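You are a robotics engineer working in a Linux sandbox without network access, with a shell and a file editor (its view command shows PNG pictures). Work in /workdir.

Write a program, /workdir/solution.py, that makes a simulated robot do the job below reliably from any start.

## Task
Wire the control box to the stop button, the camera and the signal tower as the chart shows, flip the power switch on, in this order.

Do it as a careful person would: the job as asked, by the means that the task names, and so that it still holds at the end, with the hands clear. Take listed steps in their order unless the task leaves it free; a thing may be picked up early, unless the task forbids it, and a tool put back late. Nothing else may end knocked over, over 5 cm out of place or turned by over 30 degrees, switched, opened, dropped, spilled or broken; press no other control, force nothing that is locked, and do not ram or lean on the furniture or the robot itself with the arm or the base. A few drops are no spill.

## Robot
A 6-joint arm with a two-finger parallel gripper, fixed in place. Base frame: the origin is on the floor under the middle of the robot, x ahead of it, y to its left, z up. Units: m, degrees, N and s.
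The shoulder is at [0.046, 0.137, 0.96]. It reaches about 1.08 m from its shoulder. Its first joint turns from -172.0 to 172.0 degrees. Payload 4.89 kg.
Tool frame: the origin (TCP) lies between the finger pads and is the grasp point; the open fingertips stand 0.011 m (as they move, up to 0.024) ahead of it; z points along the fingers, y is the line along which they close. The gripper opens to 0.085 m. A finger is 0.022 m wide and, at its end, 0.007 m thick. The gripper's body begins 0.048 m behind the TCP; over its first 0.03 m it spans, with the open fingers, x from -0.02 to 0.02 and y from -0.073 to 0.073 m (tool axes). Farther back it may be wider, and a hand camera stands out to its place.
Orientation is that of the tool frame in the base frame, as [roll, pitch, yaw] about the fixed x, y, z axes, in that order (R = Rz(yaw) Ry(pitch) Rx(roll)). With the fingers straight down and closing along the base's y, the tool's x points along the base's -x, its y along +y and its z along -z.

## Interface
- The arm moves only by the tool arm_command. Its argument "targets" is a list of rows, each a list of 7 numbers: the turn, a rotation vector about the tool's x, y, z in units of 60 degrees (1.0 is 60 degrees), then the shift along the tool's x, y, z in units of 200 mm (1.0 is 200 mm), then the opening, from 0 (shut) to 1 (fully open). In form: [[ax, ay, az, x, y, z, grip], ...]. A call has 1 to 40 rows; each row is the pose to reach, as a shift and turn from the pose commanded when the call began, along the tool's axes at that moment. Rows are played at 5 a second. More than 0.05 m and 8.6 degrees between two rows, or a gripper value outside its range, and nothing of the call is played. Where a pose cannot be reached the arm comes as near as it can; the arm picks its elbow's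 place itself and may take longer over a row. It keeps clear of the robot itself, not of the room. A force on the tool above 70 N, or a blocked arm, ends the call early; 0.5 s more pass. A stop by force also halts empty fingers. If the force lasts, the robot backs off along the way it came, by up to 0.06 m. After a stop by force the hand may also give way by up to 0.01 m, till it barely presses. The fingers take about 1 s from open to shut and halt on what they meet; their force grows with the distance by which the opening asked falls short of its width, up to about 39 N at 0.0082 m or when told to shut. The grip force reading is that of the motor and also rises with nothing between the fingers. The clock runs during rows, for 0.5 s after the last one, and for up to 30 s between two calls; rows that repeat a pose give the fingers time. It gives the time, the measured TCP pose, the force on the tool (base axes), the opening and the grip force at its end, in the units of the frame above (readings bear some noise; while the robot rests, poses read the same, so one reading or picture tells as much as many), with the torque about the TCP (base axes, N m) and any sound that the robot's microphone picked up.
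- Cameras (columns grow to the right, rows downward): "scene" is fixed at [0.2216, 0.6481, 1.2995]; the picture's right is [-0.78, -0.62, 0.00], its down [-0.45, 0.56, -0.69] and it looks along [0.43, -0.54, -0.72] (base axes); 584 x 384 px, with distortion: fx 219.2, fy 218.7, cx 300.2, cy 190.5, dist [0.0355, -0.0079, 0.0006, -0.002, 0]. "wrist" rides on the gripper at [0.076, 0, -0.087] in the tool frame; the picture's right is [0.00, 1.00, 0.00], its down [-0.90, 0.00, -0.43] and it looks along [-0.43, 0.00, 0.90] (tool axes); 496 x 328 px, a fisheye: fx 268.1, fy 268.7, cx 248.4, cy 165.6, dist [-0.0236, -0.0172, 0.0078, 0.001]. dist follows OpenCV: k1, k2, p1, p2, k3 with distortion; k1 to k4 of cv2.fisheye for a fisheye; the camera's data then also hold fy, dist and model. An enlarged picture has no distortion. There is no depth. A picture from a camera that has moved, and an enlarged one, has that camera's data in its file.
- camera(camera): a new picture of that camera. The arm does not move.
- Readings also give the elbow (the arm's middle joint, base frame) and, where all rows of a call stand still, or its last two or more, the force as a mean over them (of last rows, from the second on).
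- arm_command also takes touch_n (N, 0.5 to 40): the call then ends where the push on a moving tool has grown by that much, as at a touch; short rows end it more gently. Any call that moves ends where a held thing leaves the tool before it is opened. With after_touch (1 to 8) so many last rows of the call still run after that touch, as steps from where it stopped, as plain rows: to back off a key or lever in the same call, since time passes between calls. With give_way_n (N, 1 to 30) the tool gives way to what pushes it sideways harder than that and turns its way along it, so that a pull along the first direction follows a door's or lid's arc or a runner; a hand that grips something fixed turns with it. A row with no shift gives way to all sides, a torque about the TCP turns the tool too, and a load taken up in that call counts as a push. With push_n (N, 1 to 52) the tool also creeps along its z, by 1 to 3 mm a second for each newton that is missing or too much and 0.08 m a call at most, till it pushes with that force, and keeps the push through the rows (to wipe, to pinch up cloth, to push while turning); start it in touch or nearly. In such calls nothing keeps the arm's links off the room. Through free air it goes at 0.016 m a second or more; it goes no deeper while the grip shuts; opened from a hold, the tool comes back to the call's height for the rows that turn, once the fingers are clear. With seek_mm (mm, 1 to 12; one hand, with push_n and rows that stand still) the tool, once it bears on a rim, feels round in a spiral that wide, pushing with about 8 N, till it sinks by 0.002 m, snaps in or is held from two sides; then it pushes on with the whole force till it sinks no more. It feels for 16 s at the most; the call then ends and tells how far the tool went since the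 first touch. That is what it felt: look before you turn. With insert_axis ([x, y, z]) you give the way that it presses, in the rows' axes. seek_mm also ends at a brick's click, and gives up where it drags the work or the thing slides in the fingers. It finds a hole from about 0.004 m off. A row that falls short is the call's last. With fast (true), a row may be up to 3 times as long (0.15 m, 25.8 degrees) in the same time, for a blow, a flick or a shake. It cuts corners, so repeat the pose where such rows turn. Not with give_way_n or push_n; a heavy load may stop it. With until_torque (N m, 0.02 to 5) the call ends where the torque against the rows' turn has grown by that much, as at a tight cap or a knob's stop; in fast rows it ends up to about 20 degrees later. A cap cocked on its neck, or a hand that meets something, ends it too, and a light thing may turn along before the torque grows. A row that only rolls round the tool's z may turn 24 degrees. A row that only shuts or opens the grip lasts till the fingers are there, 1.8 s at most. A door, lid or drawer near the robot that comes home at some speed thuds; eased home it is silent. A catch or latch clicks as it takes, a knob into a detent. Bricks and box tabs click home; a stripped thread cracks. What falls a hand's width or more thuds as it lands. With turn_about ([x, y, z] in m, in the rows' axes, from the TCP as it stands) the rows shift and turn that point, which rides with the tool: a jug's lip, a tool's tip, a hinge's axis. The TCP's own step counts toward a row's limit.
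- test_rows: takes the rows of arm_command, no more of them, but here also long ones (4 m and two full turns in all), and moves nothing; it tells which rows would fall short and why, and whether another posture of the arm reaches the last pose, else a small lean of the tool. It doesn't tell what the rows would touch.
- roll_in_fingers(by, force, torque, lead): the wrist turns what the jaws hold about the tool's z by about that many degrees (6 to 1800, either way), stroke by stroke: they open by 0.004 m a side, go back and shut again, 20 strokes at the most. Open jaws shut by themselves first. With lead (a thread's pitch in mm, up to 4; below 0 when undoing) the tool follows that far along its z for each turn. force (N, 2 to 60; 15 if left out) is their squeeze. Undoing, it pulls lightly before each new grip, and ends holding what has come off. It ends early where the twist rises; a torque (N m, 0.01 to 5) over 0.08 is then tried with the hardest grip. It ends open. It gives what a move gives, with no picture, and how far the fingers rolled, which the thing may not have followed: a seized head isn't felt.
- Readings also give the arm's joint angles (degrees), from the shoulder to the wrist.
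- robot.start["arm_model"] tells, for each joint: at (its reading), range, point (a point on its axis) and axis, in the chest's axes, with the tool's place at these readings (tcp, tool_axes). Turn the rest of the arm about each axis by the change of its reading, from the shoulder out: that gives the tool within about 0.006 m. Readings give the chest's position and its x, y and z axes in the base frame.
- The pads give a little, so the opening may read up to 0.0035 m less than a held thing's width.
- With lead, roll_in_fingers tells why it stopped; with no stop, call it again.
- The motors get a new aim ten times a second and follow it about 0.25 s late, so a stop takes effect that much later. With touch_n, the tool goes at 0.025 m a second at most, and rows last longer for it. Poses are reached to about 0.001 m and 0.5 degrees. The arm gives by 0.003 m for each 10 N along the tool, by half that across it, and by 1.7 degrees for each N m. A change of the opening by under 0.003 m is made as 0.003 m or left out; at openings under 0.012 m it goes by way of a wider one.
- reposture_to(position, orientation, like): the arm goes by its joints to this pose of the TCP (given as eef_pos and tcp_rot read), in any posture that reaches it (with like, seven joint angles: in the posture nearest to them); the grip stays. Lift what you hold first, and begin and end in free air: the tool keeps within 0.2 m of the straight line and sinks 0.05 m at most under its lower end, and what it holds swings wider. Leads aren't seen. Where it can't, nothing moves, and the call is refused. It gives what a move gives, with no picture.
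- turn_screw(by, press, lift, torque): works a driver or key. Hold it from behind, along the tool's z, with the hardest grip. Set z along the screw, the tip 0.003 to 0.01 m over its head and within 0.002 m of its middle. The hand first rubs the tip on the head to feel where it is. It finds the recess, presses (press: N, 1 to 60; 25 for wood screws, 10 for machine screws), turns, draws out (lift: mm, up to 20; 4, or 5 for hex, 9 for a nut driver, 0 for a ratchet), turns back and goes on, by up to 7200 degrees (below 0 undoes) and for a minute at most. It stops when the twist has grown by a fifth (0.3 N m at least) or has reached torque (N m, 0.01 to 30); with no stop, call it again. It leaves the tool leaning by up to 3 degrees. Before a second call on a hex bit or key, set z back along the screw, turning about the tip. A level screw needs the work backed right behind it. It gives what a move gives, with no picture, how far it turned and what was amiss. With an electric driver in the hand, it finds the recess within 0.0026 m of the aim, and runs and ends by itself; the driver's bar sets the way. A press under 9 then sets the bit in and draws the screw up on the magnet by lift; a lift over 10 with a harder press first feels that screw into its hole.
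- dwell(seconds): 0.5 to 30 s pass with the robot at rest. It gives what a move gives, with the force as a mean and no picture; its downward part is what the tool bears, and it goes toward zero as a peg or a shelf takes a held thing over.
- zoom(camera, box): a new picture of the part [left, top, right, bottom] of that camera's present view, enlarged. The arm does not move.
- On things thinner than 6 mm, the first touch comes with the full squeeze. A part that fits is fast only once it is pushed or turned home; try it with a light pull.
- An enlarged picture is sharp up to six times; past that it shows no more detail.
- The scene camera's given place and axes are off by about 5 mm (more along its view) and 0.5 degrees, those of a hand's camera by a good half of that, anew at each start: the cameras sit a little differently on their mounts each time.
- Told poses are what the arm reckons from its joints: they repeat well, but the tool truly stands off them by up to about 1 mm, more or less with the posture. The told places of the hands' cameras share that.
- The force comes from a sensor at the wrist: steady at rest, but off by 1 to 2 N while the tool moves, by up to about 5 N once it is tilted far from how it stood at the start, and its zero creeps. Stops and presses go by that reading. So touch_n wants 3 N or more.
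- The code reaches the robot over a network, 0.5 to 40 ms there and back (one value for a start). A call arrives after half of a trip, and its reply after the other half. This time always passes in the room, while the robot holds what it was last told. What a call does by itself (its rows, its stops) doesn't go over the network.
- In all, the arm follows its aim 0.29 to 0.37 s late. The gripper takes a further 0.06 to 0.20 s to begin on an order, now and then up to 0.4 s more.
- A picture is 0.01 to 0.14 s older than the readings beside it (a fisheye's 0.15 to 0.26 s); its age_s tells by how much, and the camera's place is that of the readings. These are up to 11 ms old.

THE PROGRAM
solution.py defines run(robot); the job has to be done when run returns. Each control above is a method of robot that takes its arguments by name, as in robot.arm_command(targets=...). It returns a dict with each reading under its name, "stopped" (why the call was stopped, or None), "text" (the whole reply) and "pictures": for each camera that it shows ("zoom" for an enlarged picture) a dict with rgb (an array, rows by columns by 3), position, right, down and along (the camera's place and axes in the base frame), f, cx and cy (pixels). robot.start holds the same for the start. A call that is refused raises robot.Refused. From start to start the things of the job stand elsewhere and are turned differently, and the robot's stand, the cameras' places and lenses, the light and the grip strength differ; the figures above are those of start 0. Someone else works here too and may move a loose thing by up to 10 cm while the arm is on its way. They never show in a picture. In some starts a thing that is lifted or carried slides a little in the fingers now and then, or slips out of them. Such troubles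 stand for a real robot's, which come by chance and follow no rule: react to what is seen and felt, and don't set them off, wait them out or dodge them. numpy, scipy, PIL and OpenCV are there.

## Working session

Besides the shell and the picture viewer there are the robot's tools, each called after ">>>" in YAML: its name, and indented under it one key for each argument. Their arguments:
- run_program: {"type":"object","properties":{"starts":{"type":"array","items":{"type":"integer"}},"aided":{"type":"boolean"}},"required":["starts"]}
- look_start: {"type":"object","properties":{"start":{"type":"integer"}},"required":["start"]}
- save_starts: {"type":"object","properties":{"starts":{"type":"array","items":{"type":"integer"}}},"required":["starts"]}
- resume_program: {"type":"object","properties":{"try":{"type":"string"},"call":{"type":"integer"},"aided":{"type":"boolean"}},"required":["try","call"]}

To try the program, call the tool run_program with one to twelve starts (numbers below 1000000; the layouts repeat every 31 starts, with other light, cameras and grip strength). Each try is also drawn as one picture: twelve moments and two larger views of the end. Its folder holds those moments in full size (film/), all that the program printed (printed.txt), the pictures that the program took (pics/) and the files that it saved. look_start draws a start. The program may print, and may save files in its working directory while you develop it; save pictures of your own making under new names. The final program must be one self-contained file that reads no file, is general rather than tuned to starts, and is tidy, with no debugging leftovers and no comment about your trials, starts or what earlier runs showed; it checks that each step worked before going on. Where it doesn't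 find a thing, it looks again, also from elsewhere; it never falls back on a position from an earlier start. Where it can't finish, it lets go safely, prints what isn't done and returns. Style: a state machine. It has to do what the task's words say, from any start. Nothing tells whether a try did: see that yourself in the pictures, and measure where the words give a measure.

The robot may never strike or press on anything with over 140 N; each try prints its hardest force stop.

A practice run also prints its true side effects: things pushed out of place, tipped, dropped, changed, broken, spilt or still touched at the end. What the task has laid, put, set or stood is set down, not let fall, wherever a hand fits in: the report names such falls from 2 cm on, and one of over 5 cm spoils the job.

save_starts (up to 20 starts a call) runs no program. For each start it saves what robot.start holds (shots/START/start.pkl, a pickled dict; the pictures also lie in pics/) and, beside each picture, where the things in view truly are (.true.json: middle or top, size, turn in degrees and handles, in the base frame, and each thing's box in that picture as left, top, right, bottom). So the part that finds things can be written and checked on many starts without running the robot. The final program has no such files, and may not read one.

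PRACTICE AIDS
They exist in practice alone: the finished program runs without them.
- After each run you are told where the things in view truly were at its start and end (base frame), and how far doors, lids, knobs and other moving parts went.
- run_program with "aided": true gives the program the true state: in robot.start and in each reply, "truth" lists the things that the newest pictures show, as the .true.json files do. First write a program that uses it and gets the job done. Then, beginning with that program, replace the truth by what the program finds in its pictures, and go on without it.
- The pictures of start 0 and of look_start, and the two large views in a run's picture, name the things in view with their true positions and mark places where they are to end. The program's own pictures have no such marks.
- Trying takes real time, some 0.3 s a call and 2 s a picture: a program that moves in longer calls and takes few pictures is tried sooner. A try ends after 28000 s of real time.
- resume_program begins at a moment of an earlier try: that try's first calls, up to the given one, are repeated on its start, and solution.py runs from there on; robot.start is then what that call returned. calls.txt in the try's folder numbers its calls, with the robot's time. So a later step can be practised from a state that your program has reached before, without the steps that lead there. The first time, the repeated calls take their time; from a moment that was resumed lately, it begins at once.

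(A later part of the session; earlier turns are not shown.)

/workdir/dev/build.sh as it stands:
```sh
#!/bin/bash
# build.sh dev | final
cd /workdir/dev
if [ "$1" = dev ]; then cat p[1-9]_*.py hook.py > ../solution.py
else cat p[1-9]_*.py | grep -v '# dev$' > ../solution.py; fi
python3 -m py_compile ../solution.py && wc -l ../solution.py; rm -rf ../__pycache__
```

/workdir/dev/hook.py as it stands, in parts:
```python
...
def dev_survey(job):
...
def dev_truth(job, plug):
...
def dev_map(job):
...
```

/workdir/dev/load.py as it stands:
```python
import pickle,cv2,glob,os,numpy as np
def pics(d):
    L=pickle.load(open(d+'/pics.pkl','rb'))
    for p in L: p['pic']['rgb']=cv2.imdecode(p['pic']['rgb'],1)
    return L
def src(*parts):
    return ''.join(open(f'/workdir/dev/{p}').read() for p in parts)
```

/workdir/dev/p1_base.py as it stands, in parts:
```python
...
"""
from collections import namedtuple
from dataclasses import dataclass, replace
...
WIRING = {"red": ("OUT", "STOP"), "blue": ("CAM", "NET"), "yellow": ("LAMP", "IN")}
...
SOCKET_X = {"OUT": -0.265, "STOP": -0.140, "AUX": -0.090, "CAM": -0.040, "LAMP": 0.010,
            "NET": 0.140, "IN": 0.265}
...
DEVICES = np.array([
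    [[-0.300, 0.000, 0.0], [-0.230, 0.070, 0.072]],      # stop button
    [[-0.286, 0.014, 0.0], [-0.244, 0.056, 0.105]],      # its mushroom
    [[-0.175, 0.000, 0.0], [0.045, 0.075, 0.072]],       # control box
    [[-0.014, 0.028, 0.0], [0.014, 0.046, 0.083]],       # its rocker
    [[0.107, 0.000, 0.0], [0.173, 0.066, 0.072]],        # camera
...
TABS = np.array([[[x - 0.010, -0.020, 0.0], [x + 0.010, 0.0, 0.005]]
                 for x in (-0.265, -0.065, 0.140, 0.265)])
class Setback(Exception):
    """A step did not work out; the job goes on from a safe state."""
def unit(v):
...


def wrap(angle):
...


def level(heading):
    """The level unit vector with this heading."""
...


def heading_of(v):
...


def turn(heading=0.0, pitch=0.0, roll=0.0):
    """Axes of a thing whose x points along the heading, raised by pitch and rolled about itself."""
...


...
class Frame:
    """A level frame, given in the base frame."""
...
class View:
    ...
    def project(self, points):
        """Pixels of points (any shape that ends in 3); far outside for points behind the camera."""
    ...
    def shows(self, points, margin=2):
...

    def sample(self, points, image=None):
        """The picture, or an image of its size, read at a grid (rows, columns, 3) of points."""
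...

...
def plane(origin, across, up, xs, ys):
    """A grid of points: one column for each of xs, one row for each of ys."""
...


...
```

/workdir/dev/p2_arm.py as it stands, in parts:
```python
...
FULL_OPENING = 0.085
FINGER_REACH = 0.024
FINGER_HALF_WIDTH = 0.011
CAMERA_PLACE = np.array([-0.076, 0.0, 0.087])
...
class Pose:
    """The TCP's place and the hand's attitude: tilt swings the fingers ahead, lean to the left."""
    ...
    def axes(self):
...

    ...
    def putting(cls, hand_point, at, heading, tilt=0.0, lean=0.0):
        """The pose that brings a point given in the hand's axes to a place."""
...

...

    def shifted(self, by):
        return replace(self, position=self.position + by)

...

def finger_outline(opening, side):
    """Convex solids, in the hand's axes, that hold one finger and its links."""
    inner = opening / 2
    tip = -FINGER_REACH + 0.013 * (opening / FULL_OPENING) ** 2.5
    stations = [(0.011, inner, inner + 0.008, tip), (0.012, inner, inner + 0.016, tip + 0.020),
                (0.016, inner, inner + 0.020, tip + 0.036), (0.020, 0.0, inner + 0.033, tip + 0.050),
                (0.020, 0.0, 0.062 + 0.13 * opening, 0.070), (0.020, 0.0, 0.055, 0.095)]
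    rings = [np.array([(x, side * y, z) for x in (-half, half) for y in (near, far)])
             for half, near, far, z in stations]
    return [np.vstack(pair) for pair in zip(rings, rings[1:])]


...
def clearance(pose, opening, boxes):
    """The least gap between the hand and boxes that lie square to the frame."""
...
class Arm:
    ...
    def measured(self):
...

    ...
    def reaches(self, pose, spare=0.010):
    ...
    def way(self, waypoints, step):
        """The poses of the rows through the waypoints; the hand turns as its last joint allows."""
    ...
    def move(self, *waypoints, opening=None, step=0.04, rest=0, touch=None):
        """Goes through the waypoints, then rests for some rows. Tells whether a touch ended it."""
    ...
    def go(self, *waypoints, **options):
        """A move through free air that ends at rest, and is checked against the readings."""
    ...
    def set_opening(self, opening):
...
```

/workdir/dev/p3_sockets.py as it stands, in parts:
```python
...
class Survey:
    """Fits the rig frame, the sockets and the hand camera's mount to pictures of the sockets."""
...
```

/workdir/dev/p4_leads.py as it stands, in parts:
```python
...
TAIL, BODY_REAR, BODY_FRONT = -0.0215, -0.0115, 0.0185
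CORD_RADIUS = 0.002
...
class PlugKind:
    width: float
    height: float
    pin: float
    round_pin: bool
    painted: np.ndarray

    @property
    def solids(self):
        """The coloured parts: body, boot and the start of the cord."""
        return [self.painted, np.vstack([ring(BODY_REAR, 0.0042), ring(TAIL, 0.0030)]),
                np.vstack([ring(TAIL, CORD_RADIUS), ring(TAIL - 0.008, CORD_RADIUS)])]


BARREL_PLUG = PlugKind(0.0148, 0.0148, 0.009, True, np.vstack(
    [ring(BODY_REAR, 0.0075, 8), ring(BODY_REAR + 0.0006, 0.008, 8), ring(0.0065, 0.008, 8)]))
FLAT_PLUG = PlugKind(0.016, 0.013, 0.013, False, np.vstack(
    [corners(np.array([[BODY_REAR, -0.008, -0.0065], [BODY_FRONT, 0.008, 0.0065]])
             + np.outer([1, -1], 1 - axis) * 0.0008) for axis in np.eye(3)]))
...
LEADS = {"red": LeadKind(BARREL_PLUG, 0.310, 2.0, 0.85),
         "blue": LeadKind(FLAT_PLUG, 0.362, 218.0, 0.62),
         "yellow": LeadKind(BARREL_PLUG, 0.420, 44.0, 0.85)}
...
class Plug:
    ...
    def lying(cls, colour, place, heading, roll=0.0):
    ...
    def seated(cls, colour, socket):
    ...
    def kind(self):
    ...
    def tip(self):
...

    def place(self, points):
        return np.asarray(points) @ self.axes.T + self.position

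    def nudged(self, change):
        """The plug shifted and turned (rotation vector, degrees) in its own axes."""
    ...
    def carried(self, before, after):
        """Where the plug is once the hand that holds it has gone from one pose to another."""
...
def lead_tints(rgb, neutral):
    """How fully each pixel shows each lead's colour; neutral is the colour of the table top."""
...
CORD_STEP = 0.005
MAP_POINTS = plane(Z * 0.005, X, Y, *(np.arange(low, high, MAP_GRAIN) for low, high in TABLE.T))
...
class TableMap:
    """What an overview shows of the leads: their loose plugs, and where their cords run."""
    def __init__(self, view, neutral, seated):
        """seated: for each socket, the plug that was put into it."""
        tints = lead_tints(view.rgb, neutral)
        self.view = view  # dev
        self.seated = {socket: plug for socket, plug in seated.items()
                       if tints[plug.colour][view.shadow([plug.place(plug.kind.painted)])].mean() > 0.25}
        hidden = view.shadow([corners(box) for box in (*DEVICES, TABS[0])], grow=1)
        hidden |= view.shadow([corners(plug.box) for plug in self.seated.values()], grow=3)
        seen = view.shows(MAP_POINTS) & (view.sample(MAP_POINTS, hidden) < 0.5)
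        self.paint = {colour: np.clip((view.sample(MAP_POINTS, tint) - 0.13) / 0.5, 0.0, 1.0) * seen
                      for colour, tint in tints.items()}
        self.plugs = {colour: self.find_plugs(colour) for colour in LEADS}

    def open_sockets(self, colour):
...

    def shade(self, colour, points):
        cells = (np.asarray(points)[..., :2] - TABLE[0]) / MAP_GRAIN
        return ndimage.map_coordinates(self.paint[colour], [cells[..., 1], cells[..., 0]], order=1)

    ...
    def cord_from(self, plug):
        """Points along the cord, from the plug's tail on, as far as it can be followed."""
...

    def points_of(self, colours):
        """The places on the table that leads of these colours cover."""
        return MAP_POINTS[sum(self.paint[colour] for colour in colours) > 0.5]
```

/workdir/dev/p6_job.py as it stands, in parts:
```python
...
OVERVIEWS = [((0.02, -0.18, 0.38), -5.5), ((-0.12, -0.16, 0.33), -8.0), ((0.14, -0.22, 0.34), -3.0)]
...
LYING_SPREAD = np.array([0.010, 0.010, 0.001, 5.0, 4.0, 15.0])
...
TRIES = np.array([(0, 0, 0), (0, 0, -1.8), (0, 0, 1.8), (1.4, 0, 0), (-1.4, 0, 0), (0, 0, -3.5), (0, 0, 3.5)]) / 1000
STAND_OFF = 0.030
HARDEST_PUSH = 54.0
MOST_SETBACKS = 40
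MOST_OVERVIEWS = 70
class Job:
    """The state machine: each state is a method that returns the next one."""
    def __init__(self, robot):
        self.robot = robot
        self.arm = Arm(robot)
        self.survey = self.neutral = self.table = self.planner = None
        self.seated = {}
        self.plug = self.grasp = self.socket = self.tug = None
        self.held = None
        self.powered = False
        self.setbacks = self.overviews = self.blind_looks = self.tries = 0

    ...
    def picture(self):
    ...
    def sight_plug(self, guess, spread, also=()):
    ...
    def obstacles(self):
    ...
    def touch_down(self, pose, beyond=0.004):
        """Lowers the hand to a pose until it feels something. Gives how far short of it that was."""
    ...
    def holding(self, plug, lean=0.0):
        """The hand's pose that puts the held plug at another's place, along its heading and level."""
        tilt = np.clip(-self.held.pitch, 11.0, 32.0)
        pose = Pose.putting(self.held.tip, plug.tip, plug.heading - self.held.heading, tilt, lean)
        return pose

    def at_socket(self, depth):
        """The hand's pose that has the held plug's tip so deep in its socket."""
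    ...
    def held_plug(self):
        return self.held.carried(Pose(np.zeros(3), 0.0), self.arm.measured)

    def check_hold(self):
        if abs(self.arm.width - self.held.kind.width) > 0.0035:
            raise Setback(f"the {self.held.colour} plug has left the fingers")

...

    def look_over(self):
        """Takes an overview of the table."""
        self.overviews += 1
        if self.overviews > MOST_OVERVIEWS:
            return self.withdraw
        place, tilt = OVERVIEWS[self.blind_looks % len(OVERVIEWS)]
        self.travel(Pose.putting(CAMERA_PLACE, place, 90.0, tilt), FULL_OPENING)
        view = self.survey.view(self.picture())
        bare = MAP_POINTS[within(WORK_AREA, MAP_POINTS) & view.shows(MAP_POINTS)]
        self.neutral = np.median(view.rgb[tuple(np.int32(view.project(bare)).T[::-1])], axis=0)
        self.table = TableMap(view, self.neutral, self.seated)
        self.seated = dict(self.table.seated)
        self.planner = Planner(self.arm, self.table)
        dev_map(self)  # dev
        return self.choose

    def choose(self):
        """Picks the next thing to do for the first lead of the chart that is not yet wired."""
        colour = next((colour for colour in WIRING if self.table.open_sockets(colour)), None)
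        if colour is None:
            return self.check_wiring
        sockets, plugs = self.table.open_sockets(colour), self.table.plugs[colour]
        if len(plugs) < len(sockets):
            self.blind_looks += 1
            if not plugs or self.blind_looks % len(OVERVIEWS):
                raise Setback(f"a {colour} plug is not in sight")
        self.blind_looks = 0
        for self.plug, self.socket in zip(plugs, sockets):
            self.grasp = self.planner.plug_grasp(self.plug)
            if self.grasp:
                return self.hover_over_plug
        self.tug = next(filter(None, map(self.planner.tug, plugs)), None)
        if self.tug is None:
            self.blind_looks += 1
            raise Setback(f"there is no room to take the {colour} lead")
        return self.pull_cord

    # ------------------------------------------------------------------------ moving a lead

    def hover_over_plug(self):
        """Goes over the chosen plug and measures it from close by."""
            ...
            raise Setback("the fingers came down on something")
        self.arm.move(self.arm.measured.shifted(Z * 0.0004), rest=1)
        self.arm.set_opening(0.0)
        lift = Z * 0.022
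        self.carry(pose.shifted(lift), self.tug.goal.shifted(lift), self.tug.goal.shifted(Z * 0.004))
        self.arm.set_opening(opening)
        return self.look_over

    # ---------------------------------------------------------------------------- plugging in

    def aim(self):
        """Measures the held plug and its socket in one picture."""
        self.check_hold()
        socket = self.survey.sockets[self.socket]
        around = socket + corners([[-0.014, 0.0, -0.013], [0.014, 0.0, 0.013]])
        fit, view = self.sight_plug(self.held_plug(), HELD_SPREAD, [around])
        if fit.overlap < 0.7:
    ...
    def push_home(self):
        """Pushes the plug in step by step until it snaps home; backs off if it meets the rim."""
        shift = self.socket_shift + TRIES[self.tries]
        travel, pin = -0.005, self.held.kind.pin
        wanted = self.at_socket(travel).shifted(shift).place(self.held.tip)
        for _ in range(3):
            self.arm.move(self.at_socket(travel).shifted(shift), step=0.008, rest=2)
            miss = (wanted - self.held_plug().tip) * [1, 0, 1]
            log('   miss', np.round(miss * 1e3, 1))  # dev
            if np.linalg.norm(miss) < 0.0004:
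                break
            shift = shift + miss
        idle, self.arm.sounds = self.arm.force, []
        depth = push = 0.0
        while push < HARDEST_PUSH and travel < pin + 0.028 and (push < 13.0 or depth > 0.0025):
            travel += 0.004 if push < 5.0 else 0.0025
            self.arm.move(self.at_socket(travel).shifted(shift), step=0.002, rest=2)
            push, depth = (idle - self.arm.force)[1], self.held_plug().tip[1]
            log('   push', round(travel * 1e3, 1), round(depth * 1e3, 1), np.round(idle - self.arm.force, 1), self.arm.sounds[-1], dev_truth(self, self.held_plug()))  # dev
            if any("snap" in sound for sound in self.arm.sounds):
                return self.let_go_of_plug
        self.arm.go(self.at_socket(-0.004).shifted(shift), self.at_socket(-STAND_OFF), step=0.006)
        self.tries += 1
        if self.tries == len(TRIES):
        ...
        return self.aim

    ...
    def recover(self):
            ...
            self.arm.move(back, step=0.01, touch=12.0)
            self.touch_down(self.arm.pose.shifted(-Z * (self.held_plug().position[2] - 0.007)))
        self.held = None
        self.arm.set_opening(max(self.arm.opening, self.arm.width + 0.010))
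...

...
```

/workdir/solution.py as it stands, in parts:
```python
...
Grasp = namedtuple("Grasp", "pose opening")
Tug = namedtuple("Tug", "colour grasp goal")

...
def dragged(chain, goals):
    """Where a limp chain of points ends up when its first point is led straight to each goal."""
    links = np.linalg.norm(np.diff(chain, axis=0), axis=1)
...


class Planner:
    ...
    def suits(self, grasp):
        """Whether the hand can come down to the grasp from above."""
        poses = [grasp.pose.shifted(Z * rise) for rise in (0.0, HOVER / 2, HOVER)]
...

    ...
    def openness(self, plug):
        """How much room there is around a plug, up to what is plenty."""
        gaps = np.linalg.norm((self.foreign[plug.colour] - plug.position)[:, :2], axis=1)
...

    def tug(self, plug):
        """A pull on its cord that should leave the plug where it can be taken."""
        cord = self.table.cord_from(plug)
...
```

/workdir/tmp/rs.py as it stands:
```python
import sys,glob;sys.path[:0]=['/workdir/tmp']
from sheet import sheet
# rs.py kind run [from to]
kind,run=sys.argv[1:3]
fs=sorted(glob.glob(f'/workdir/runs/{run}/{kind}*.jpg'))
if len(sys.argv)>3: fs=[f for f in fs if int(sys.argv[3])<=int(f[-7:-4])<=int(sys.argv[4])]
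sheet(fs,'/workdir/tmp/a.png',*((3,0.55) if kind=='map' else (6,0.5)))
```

View /workdir/tmp/a.png

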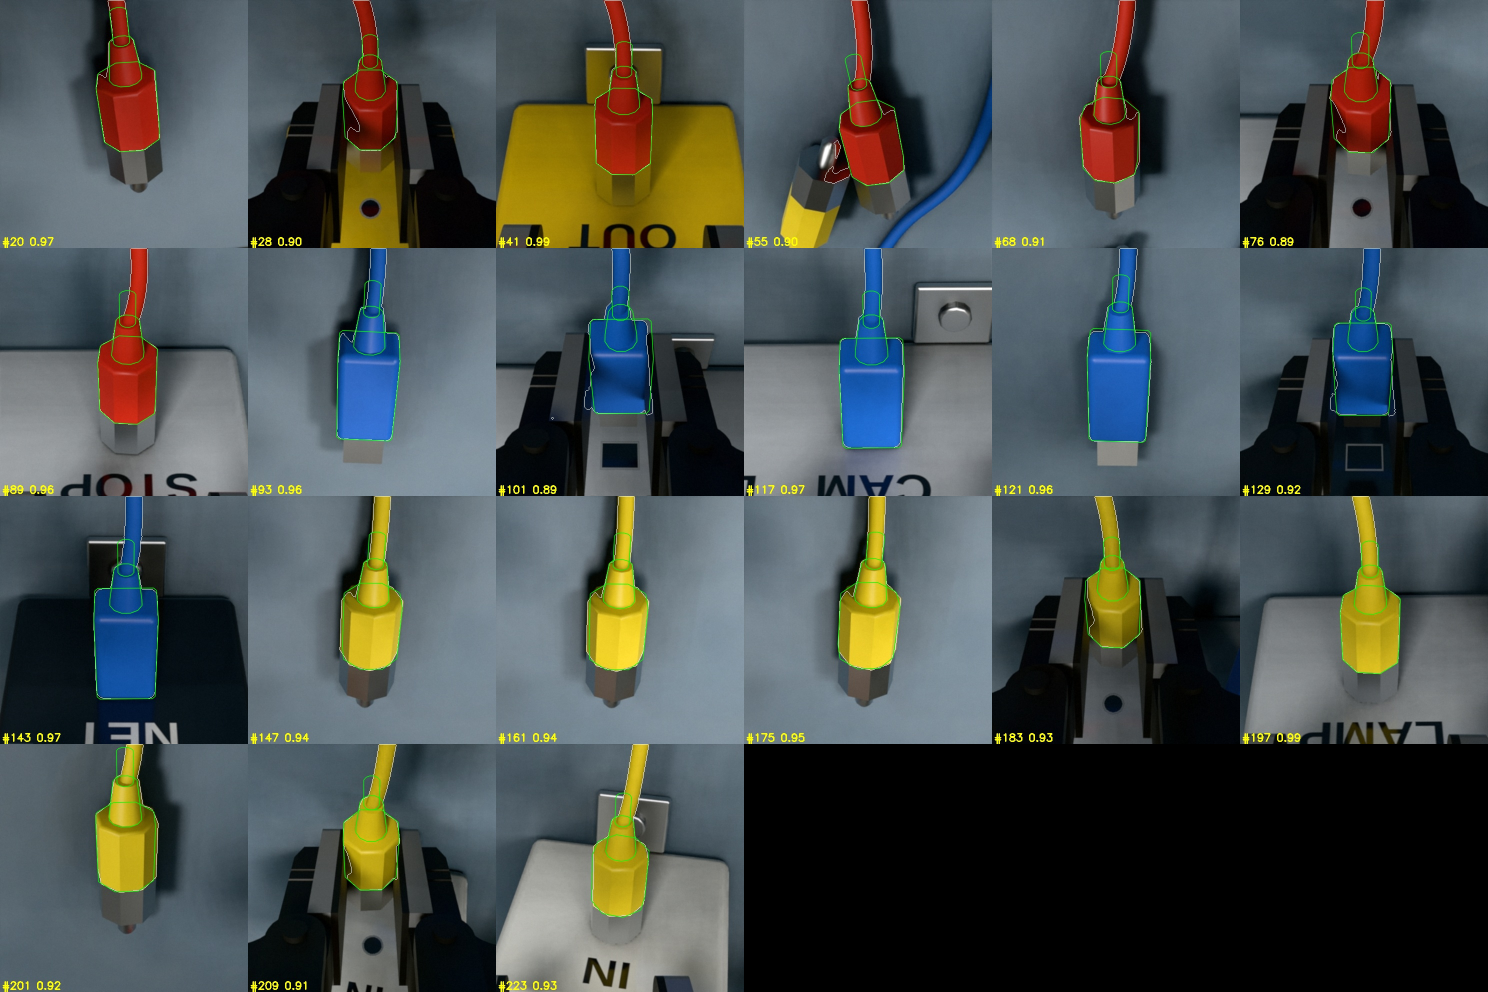

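```bash
cd /workdir
cat > dev/p5_plans.py <<'E'


# --------------------------------------------------------------------------------- planning

HOVER = 0.06
CARRY_HEIGHT = 0.052
OVER_CORDS = 0.0052
LOOP_DEPTH = 0.19
WORK_AREA = np.array([[-0.335, -0.262], [0.415, -0.075]])
# Where the left and right plugs of a lead may wait, clear of the loops of the leads before it.
PARKING = {"blue": ((-0.070, -0.130), (0.335, -0.160)), "yellow": ((-0.075, -0.245), (0.385, -0.240))}

Grasp = namedtuple("Grasp", "pose opening firm")
Tug = namedtuple("Tug", "colour grasp goal")


def pinching(point, heading, tilt, above=0.0):
    """The pose that has a point between the pads, and the fingertips on the table or above it."""
    sine, cosine = np.sin(np.radians(abs(tilt))), np.cos(np.radians(tilt))
    height = above + FINGER_REACH * cosine + FINGER_HALF_WIDTH * sine
    return Pose.putting(-Z * (height - point[2]) / cosine, point, heading, tilt)


def within(area, points):
    points = np.asarray(points)[..., :2]
    return np.all((points >= area[0]) & (points <= area[1]), axis=-1)


def dragged(chain, goals):
    """Where a limp chain of points ends up when its first point is led straight to each goal."""
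    links = np.linalg.norm(np.diff(chain, axis=0), axis=1)
    chains = np.repeat(chain[:, None], len(goals), axis=1)
    for share in np.linspace(0.0, 1.0, 16)[1:]:
        chains[0] = chain[0] + (goals - chain[0]) * share
        for k, link in enumerate(links):
            chains[k + 1] = chains[k] + link * unit(chains[k + 1] - chains[k] + 1e-9)
    return chains.transpose(1, 0, 2)


def any_near(points, place, heading, along, across):
    """Whether one of the points lies in a rectangle round a place, given by its half sides."""
    return bool(np.any(np.all(abs((points - place) @ turn(heading))[:, :2] < (along, across), axis=1)))


class Planner:
    """Finds grasps and places that suit the arm and the table as the last overview showed it."""

    def __init__(self, arm, table):
        self.arm, self.table = arm, table
        stubs = [[plug.box + [[0.0, -0.03, -0.004], [0.0, 0.0, 0.0]]] for plug in table.seated.values()]
        self.fixed = np.vstack([DEVICES, TABS, *stubs])
        self.covered = {colour: table.covered_by(colour) for colour in LEADS}
        self.others = {colour: np.vstack([points for other, points in self.covered.items() if other != colour])
                       for colour in LEADS}

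    def suits(self, grasp):
        """Whether the hand can come down to the grasp from above."""
        poses = [grasp.pose.shifted(Z * rise) for rise in (0.0, HOVER / 2, HOVER)]
        return all(self.arm.reaches(pose) and clearance(pose, grasp.opening, self.fixed) > 0.004
                   for pose in poses)

    def firm_grasp(self, plug):
        """A deep grasp from behind, fit for pushing the plug home."""
        for tilt, slack in product((20.0, 25.0, 15.0, 30.0), (0.015, 0.008)):
            grasp = Grasp(pinching(plug.position, plug.heading, tilt), plug.kind.width + slack, True)
            crowded = any_near(self.others[plug.colour], plug.position, plug.heading, 0.014,
                               grasp.opening / 2 + 0.008)
            if not crowded and self.suits(grasp):
                return grasp
        return None

    def light_grasp(self, plug):
        """A grasp that stays above any cords beside the plug, fit for moving it elsewhere."""
        bodies = np.vstack([other.footprint for colour in LEADS for other in self.table.plugs[colour]
                            if np.linalg.norm(other.position - plug.position) > 0.014] + [np.empty((0, 3))])
        top = plug.place(np.linspace([-0.009, 0.0, 0.006], [0.012, 0.0, 0.006], 8))
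        if any(self.table.tint_at(colour, top).max() > 0.4 for colour in set(LEADS) - {plug.colour}):
            return None
        for slack, tilt in product((0.015, 0.008), (5.0, 15.0, 25.0)):
            grasp = Grasp(pinching(plug.position, plug.heading, tilt, OVER_CORDS), plug.kind.width + slack, False)
            crowded = any_near(bodies, plug.position, plug.heading, 0.016, grasp.opening / 2 + 0.011)
            if not crowded and self.suits(grasp):
                return grasp
        return None

    def cord_grasp(self, colour, point, heading):
        opening = 0.016
        if any_near(self.others[colour], point, heading, 0.022, opening / 2 + 0.009):
            return None
        grasps = (Grasp(pinching(point, heading + half_turn, tilt), opening, False)
                  for tilt in (0.0, 8.0, -8.0) for half_turn in (0.0, 180.0))
        return next(filter(self.suits, grasps), None)

    def openness(self, plug):
        """How much room there is around a plug, up to what is plenty."""
        gaps = np.linalg.norm((self.others[plug.colour] - plug.position)[:, :2], axis=1)
        edge = min(*(plug.position[:2] - WORK_AREA[0]), *(WORK_AREA[1] - plug.position[:2]))
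        return min(0.04, gaps.min(initial=1.0), 0.02 + edge)

    def tethered(self, colour, places, cord_length):
        """Whether so much cord reaches from the lead's seated plug, if any, to each of the places."""
        gaps = [np.linalg.norm(places - plug.place(TAIL * X), axis=-1)
                for plug in self.table.seated.values() if plug.colour == colour]
        return np.max([np.zeros(np.shape(places)[:-1]), *gaps], axis=0) < cord_length - 0.04

    def spot_near(self, plug, wanted, heading):
        """A place near a wanted one to lay the plug, from which it can be taken firmly."""
        steps = np.arange(-0.12, 0.121, 0.015)
        places = plane(np.array([*wanted[:2], 0.0]), X, Y, steps, steps).reshape(-1, 3)
        places = places[within(WORK_AREA, places)
                        & self.tethered(plug.colour, places, LEADS[plug.colour].cord_length)]
        spots = [Plug.lying(plug.colour, place, heading) for place in places]
        spots.sort(key=lambda spot: np.linalg.norm(spot.position[:2] - wanted[:2]) - 4.0 * self.openness(spot))
        return next((spot for spot in spots
                     if self.arm.reaches(pinching(spot.position, heading, 15.0).shifted(Z * HOVER), 0.0)
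                     and self.firm_grasp(spot)), None)

    def in_the_way(self, colour, of):
        """Whether a loose lead lies where another's loop is to hang."""
        left, right = (SOCKET_X[socket] for socket in WIRING[of])
        loop = [[left - 0.03, -LOOP_DEPTH], [right + 0.02, 0.0]]
        return within(np.array(loop), self.covered[colour]).sum() > 12

    def tug(self, plug):
        """A pull on its cord that should leave the plug where it can be taken."""
        cord = self.table.cord_from(plug)
        shifts = np.array([level(heading) * length for heading in np.arange(0.0, 360.0, 30.0)
                           for length in (0.04, 0.07, 0.10, 0.14)])
        options = []
        for index in range(5, len(cord) - 2, 2):
            rest = LEADS[plug.colour].cord_length - index * CORD_STEP
            if rest < (0.12 if len(self.table.open_sockets(plug.colour)) == 1 else 0.03):
                break
            grasp = self.cord_grasp(plug.colour, cord[index], heading_of(cord[index - 2] - cord[index + 2]))
            goals = cord[index] + shifts
            goals = goals[within(WORK_AREA, goals) & self.tethered(plug.colour, goals, rest)]
            if grasp is None or not len(goals):
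                continue
            chain = np.vstack([cord[index:1:-4], cord[0], plug.position * [1, 1, 0] + CORD_RADIUS * Z])
            for goal, (*_, tail, place) in zip(goals, dragged(chain, goals)):
                moved = Plug.lying(plug.colour, place, heading_of(place - tail))
                tug = Tug(plug.colour, grasp, grasp.pose.shifted(goal - cord[index]))
                cost = (0.15 * np.linalg.norm(goal - cord[index]) + 0.1 * index * CORD_STEP
                        + 0.0001 * abs(wrap(moved.heading - plug.heading)) - self.openness(moved))
                if np.linalg.norm(moved.position - plug.position) > 0.02:
                    options.append((cost, moved, tug))
        options = [(moved, tug) for _, moved, tug in sorted(options, key=lambda option: option[0])[:250]
                   if self.arm.reaches(tug.goal)]
        freeing = (tug for moved, tug in options if self.firm_grasp(moved))
        return next(freeing, options[0][1] if options else None)
E
python3 - <<'E'
s=open('/workdir/dev/p4_leads.py').read()
s=s.replace('''    def place(self, points):
        return np.asarray(points) @ self.axes.T + self.position

    def nudged''','''    @property
    def footprint(self):
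        """Points all over the plug, its metal parts too."""
        half = self.kind.width / 2
        body = plane(0.0, X, Y, np.linspace(BODY_REAR, BODY_FRONT, 7), (-half, 0.0, half))
        return np.vstack([self.place(body.reshape(-1, 3)), self.tip])

    def place(self, points):
        return np.asarray(points) @ self.axes.T + self.position

    def nudged''')
s=s.replace('''        tints = lead_tints(view.rgb, neutral)
        self.view = view  # dev
''','''        self.view = view
        self.tints = tints = lead_tints(view.rgb, neutral)
''')
s=s.replace('''    def shade(self''','''    def tint_at(self, colour, points):
        return self.view.sample(points[None], self.tints[colour])[0]

    def shade(self''')
a=s.index('    def points_of')
s=s[:a]+'''    def covered_by(self, colour):
        """The places on the table that a lead covers, also where it runs under another."""
        return np.vstack([MAP_POINTS[self.paint[colour] > 0.5],
                          *(plug.footprint for plug in self.plugs[colour]),
                          *(self.cord_from(plug) for plug in self.plugs[colour])])
'''
open('/workdir/dev/p4_leads.py','w').write(s)

s=open('/workdir/dev/p6_job.py').read()
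a=s.index('    def look_over');b=s.index('    # ---------------------------------------------------------------------------- plugging in')
s=s[:a]+'''    def look_over(self):
        """Takes an overview of the table."""
        self.overviews += 1
        if self.overviews > MOST_OVERVIEWS:
            return self.withdraw
        place, tilt = OVERVIEWS[self.blind_looks % len(OVERVIEWS)]
        self.travel(Pose.putting(CAMERA_PLACE, place, 90.0, tilt), FULL_OPENING)
        self.map_table(self.picture())
        return self.feel_table if self.survey.table_height is None else self.choose

    def map_table(self, picture):
        view = self.survey.view(picture)
        bare = MAP_POINTS[within(WORK_AREA, MAP_POINTS) & view.shows(MAP_POINTS)]
        self.neutral = np.median(view.rgb[tuple(np.int32(view.project(bare)).T[::-1])], axis=0)
        self.table = TableMap(view, self.neutral, self.seated)
        self.seated = dict(self.table.seated)
        self.planner = Planner(self.arm, self.table)
        dev_map(self)  # dev

    def feel_table(self):
        """Touches a bare spot of the table, which pins down the heights of the survey."""
        spots = plane(0.0, X, Y, np.arange(-0.15, 0.15, 0.02), np.arange(-0.26, -0.07, 0.02)).reshape(-1, 3)
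        covered = np.vstack(list(self.planner.covered.values()))
        spot = max(spots, key=lambda spot: np.linalg.norm(covered - spot, axis=1).min(initial=1.0))
        pose = pinching(spot, 90.0, 0.0)
        self.travel(pose.shifted(Z * HOVER), 0.015)
        height = self.touch_down(pose, 0.008)
        if abs(height) > 0.0065:
            raise Setback("the table is not where it was seen")
        self.arm.move(pose.shifted(Z * HOVER))
        self.survey.table_height = self.survey.frame.origin[2] + height
        self.survey.fit()
        self.arm.frame = self.survey.frame
        dev_survey(self)  # dev
        self.map_table(self.table.view.picture)
        return self.choose

    # ------------------------------------------------------------------------------ deciding

    def choose(self):
        """Picks the next plug to move: out of the way of the lead in turn, or into its socket."""
        waiting = [colour for colour in WIRING if self.table.open_sockets(colour)]
        if not waiting:
            return self.check_wiring
        colour, self.socket, self.spot = waiting[0], None, None
        if self.choose_parking(colour):
            return self.plan_grasp
        sockets, plugs = self.table.open_sockets(colour), self.table.plugs[colour]
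        if len(plugs) < len(sockets):
            self.blind_looks += 1
            if not plugs or self.blind_looks % len(OVERVIEWS):
                raise Setback(f"a {colour} plug is not in sight")
        self.blind_looks = 0
        self.plug, self.socket = max(zip(plugs, sockets), key=lambda pair: (
            self.planner.firm_grasp(pair[0]) is not None, self.planner.light_grasp(pair[0]) is not None))
        return self.plan_grasp

    def choose_parking(self, in_turn):
        """Chooses a plug, and a spot for it, of a lead that lies where an earlier one's loop belongs."""
        order = list(WIRING)
        for colour in reversed(PARKING):
            earlier = order[:min(order.index(in_turn) + 1, order.index(colour))]
            if len(self.table.plugs[colour]) < 2 or not any(self.planner.in_the_way(colour, of) for of in earlier):
                continue
            for end, heading in ((1, 0.0), (0, 180.0)):
                plug, wanted = self.table.plugs[colour][end], np.array(PARKING[colour][end])
                if self.parked[colour, end] < MOST_PARKINGS:
                    spot = self.planner.spot_near(plug, wanted, heading)
                    if spot and np.linalg.norm(spot.position - plug.position) > 0.035:
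                        self.parked[colour, end] += 1
                        self.plug, self.spot = plug, spot
                        return True
        return False

    def choose_grasp(self):
        self.grasp = self.planner.firm_grasp(self.plug) or self.planner.light_grasp(self.plug)
        return self.grasp

    def plan_grasp(self):
        """Plans to take the chosen plug; where the hand cannot get at it, to tug it free first."""
        if self.choose_grasp():
            return self.hover_over_plug
        self.tug = self.planner.tug(self.plug)
        if self.tug is None:
            self.blind_looks += 1
            raise Setback(f"there is no room to take the {self.plug.colour} lead")
        return self.pull_cord

    # ------------------------------------------------------------------------ moving a lead

    def hover_over_plug(self):
        """Goes over the chosen plug and measures it from close by."""
        for _ in range(3):
            self.travel(self.grasp.pose.shifted(Z * HOVER), self.grasp.opening)
            fit, _ = self.sight_plug(self.plug, LYING_SPREAD)
            if fit.overlap < 0.7:
                raise Setback(f"the {self.plug.colour} plug is not where it was seen")
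            moved = np.linalg.norm(fit.plug.position - self.plug.position)
            self.plug = fit.plug
            if not self.choose_grasp():
                return self.plan_grasp
            if moved < 0.014:
                return self.take_plug
        raise Setback(f"the {self.plug.colour} plug does not lie still")

    def grip(self, grasp):
        """Comes down to a grasp by feel and shuts the fingers."""
        self.arm.move(grasp.pose.shifted(Z * 0.03), opening=grasp.opening, step=0.02)
        short = self.touch_down(grasp.pose, 0.0 if grasp.pose.lowest > 0.002 else 0.003)
        log('   short', round(short * 1e3, 1))  # dev
        if short > 0.002:
            raise Setback("the fingers came down on something")
        self.arm.move(self.arm.measured.shifted(Z * 0.0006))
        self.arm.set_opening(0.0)

    def take_plug(self):
        self.grip(self.grasp)
        plug = self.plug.carried(self.arm.measured, HAND)
        self.held = Plug(plug.colour, plug.position * [1, 0, 1], turn(0.0, plug.pitch))
        self.check_hold()
        if self.socket and self.grasp.firm and plug.kind.width - 0.001 < self.arm.width < 0.0167:
            return self.carry_to_socket
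        if self.spot is None:
            front = self.survey.sockets[self.socket] - Y * 0.11
            onward = unit(front - self.plug.position) * 0.04
            self.spot = self.planner.spot_near(self.plug, self.plug.position + onward, self.plug.heading)
        if self.spot is None:
            raise Setback(f"there is no room to lay the {plug.colour} plug down")
        return self.lay_plug

    def draw(self, *waypoints):
        """Moves what is held, but does not pull hard on it."""
        if self.arm.move(*waypoints, step=0.02, touch=9.0):
            raise Setback("the lead has caught on something")

    def carry(self, goal):
        """Lifts the held plug a little and takes it, clear of the devices, to above a pose."""
        lifted, goal = (pose.shifted(Z * (CARRY_HEIGHT - pose.place(self.held.position)[2]))
                        for pose in (self.arm.pose, goal))
        nearest = max(-0.035, lifted.place(self.held.tip)[1] + 0.002)
        for back in (0.0, 0.02, 0.04, 0.07, 0.10):
            route = [lifted, lifted.shifted(-Y * back), goal]
            if all(clearance(pose, self.arm.width, self.obstacles()) > 0.004
                   and pose.place(self.held.tip)[1] < nearest for pose in self.arm.way(route, 0.01)[5:]):
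                break
        self.draw(*route)
        self.check_hold()

    def carry_to_socket(self):
        self.carry(self.at_socket(-0.07))
        self.arm.go(self.at_socket(-STAND_OFF), step=0.01)
        self.tries = 0
        return self.aim

    def lay_plug(self):
        poses = (Pose.putting(self.held.position, self.spot.position, self.spot.heading, tilt)
                 for tilt in (self.arm.pose.tilt, 15.0))
        pose = next((pose for pose in poses if self.arm.reaches(pose.shifted(Z * 0.045), 0.0)), None)
        if pose is None:
            raise Setback("the spot for the plug is out of reach")
        self.carry(pose)
        self.set_down()
        return self.look_over

    def set_down(self):
        self.touch_down(self.arm.pose.shifted(-Z * (self.held_plug().position[2] - 0.007)), 0.001)
        self.held = None
        self.arm.set_opening(self.arm.width + 0.012)

    def pull_cord(self):
        """Pinches a cord and draws it to another place."""
        colour, grasp, goal = self.tug
        log('   tug', colour, np.round(grasp.pose.position, 3), np.round(goal.position, 3))  # dev
        self.travel(grasp.pose.shifted(Z * HOVER), grasp.opening)
        self.grip(grasp)
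        if not 0.0008 < self.arm.width < 0.0055:
            raise Setback(f"the fingers did not get the {colour} cord alone")
        lift = Z * 0.022
        self.draw(grasp.pose.shifted(lift), goal.shifted(lift), goal.shifted(Z * 0.004))
        self.arm.set_opening(grasp.opening)
        return self.look_over

'''+s[b:]
s=s.replace("Pose(np.zeros(3), 0.0)","HAND")
s=s.replace('''        self.plug = self.grasp = self.socket = self.tug = None
''','''        self.plug = self.grasp = self.socket = self.spot = self.tug = None
        self.parked = Counter()
''').replace("MOST_SETBACKS = 40","MOST_PARKINGS = 3\nMOST_SETBACKS = 40")
s=s.replace("if abs(self.arm.width - self.held.kind.width) > 0.0035:\n            raise Setback(f\"the {self.held.colour} plug has left the fingers\")","if not 0.011 < self.arm.width < 0.022:\n            raise Setback(f\"the {self.held.colour} plug is not in the fingers\")")
s=s.replace('''        pose = Pose.putting(self.held.tip, plug.tip, plug.heading - self.held.heading, tilt, lean)
        return pose
''','''        return Pose.putting(self.held.tip, plug.tip, plug.heading - self.held.heading, tilt, lean)
''')
a=s.index("        shift = self.socket_shift + TRIES");b=s.index("        self.arm.go(self.at_socket(-0.004)")
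s=s[:a]+'''        shift = self.socket_shift + TRIES[self.tries]
        travel, pin = -0.004, self.held.kind.pin
        wanted = self.at_socket(travel).shifted(shift)
        self.arm.move(wanted.shifted(-Y * 0.004), step=0.008)
        self.arm.move(wanted, step=0.002, rest=2)
        miss = (wanted.place(self.held.tip) - self.held_plug().tip) * [1, 0, 1]
        log('   miss', np.round(miss * 1e3, 1))  # dev
        shift = shift + 0.6 * miss
        idle, self.arm.sounds = self.arm.force, []
        depth = push = 0.0
        while push < HARDEST_PUSH and travel < pin + 0.028 and (push < 15.0 or depth > 0.0022):
            travel += 0.004 if push < 5.0 or depth > 0.004 else 0.0025
            self.arm.move(self.at_socket(travel).shifted(shift), step=0.002, rest=2)
            load, depth = self.arm.force - idle, self.held_plug().tip[1]
            push = -load[1]
            log('   push', round(travel * 1e3, 1), round(depth * 1e3, 1), np.round(load, 1), self.arm.sounds[-1], dev_truth(self, self.held_plug()))  # dev
            if any("snap" in sound for sound in self.arm.sounds):
                return self.let_go_of_plug
            shift = shift + np.clip(load * [1, 0, 1] / 9000.0, -0.0006, 0.0006)
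'''+s[b:]
s=s.replace('''            self.touch_down(self.arm.pose.shifted(-Z * (self.held_plug().position[2] - 0.007)))
''','''            self.set_down()
''')
open('/workdir/dev/p6_job.py','w').write(s)
s=open('/workdir/dev/p2_arm.py').read()
s=s.replace('''    def shifted(self, by):''','''    @property
    def lowest(self):
        """The height of the lowest edge of the shut fingertips."""
        return self.place([(x, 0.0, -FINGER_REACH) for x in (-FINGER_HALF_WIDTH, FINGER_HALF_WIDTH)])[:, 2].min()

    def shifted(self, by):''').replace('''

def finger_outline''','''

HAND = Pose(np.zeros(3), 0.0)


def finger_outline''').replace("FINGER_REACH = 0.024\n","FINGER_REACH = 0.0244\n")
open('/workdir/dev/p2_arm.py','w').write(s)
s=open('/workdir/dev/p1_base.py').read()
s=s.replace("from collections import namedtuple","from collections import Counter, namedtuple")
open('/workdir/dev/p1_base.py','w').write(s)
E
dev/build.sh dev
cat > tmp/t_plan.py <<'E'
import sys,time;sys.path[:0]=['/workdir/dev','/workdir/tmp']
from load import *;from truths import *
exec(src('p1_base.py','p2_arm.py','p3_sockets.py','p4_leads.py','p5_plans.py','p6_job.py'))
log=lambda *a:None;dev_map=lambda j:None
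for d in sorted(glob.glob('/workdir/runs/01[12]_*')):
    i=int(d.split('start')[1])
    o,yaw,m=pickle.load(open(d+'/sv.pkl','rb'));P=pics(d);F=Frame(o,yaw)
    class R: start=pickle.load(open(f'/workdir/shots/{i}/start.pkl','rb'))
    j=Job(R);j.survey=Survey(F);j.survey.mount=m;j.arm.frame=F
    t=time.time();j.map_table(P[-3 if '012' in d else -2]['pic']);t1=time.time()
    out=''.join(c[0]+''.join('F' if j.planner.firm_grasp(p) else 'L' if j.planner.light_grasp(p) else '-' for p in j.table.plugs[c])+' ' for c in LEADS)
    try: st=j.choose()(); 
    except Setback as e: print(i,out,e);continue
    print(i,out,st.__name__,j.plug.colour,np.round(j.plug.position[:2],2),j.socket,j.spot and np.round(j.spot.position[:2],3),j.tug and (np.round(j.tug.grasp.pose.position[:2],2),np.round(j.tug.goal.position[:2],2)),round(t1-t,1),round(time.time()-t1,1))
E
python3 tmp/t_plan.py
```

```text
1487 ../solution.py
14 rFL bFF yFF  hover_over_plug yellow [ 0.29 -0.16] None [ 0.385 -0.24 ] None 1.1 0.0
25 r-- bF- yFF  there is no room to take the red lead
4 rF- bFL yFF  hover_over_plug blue [ 0.11 -0.15] None [ 0.335 -0.16 ] None 1.1 0.0
5 rL- bF yF  hover_over_plug red [-0.29 -0.06] OUT None None 1.1 0.0
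6 rFF bFF yFF  hover_over_plug yellow [ 0.27 -0.23] None [ 0.385 -0.24 ] None 1.1 0.0
8 rFF bFF yFF  hover_over_plug blue [ 0.23 -0.17] None [ 0.335 -0.16 ] None 1.1 0.0
11 rF- bFF yFF  hover_over_plug blue [ 0.21 -0.2 ] None [ 0.335 -0.16 ] None 1.1 0.0
13 rFF bFF yFF  hover_over_plug blue [ 0.17 -0.18] None [ 0.335 -0.13 ] None 1.1 0.0
19 rFF bFF yFF  hover_over_plug yellow [ 0.24 -0.11] None [ 0.385 -0.24 ] None 1.1 0.0
24 rFF b-L yFF  hover_over_plug red [-0.3  -0.07] OUT None None 1.1 0.0
3 r-F bFF yFF  hover_over_plug blue [ 0.24 -0.18] None [ 0.335 -0.16 ] None 1.1 0.0
7 r-L bFF yFF  hover_over_plug blue [ 0.11 -0.14] None [ 0.335 -0.16 ] None 1.1 0.0
```

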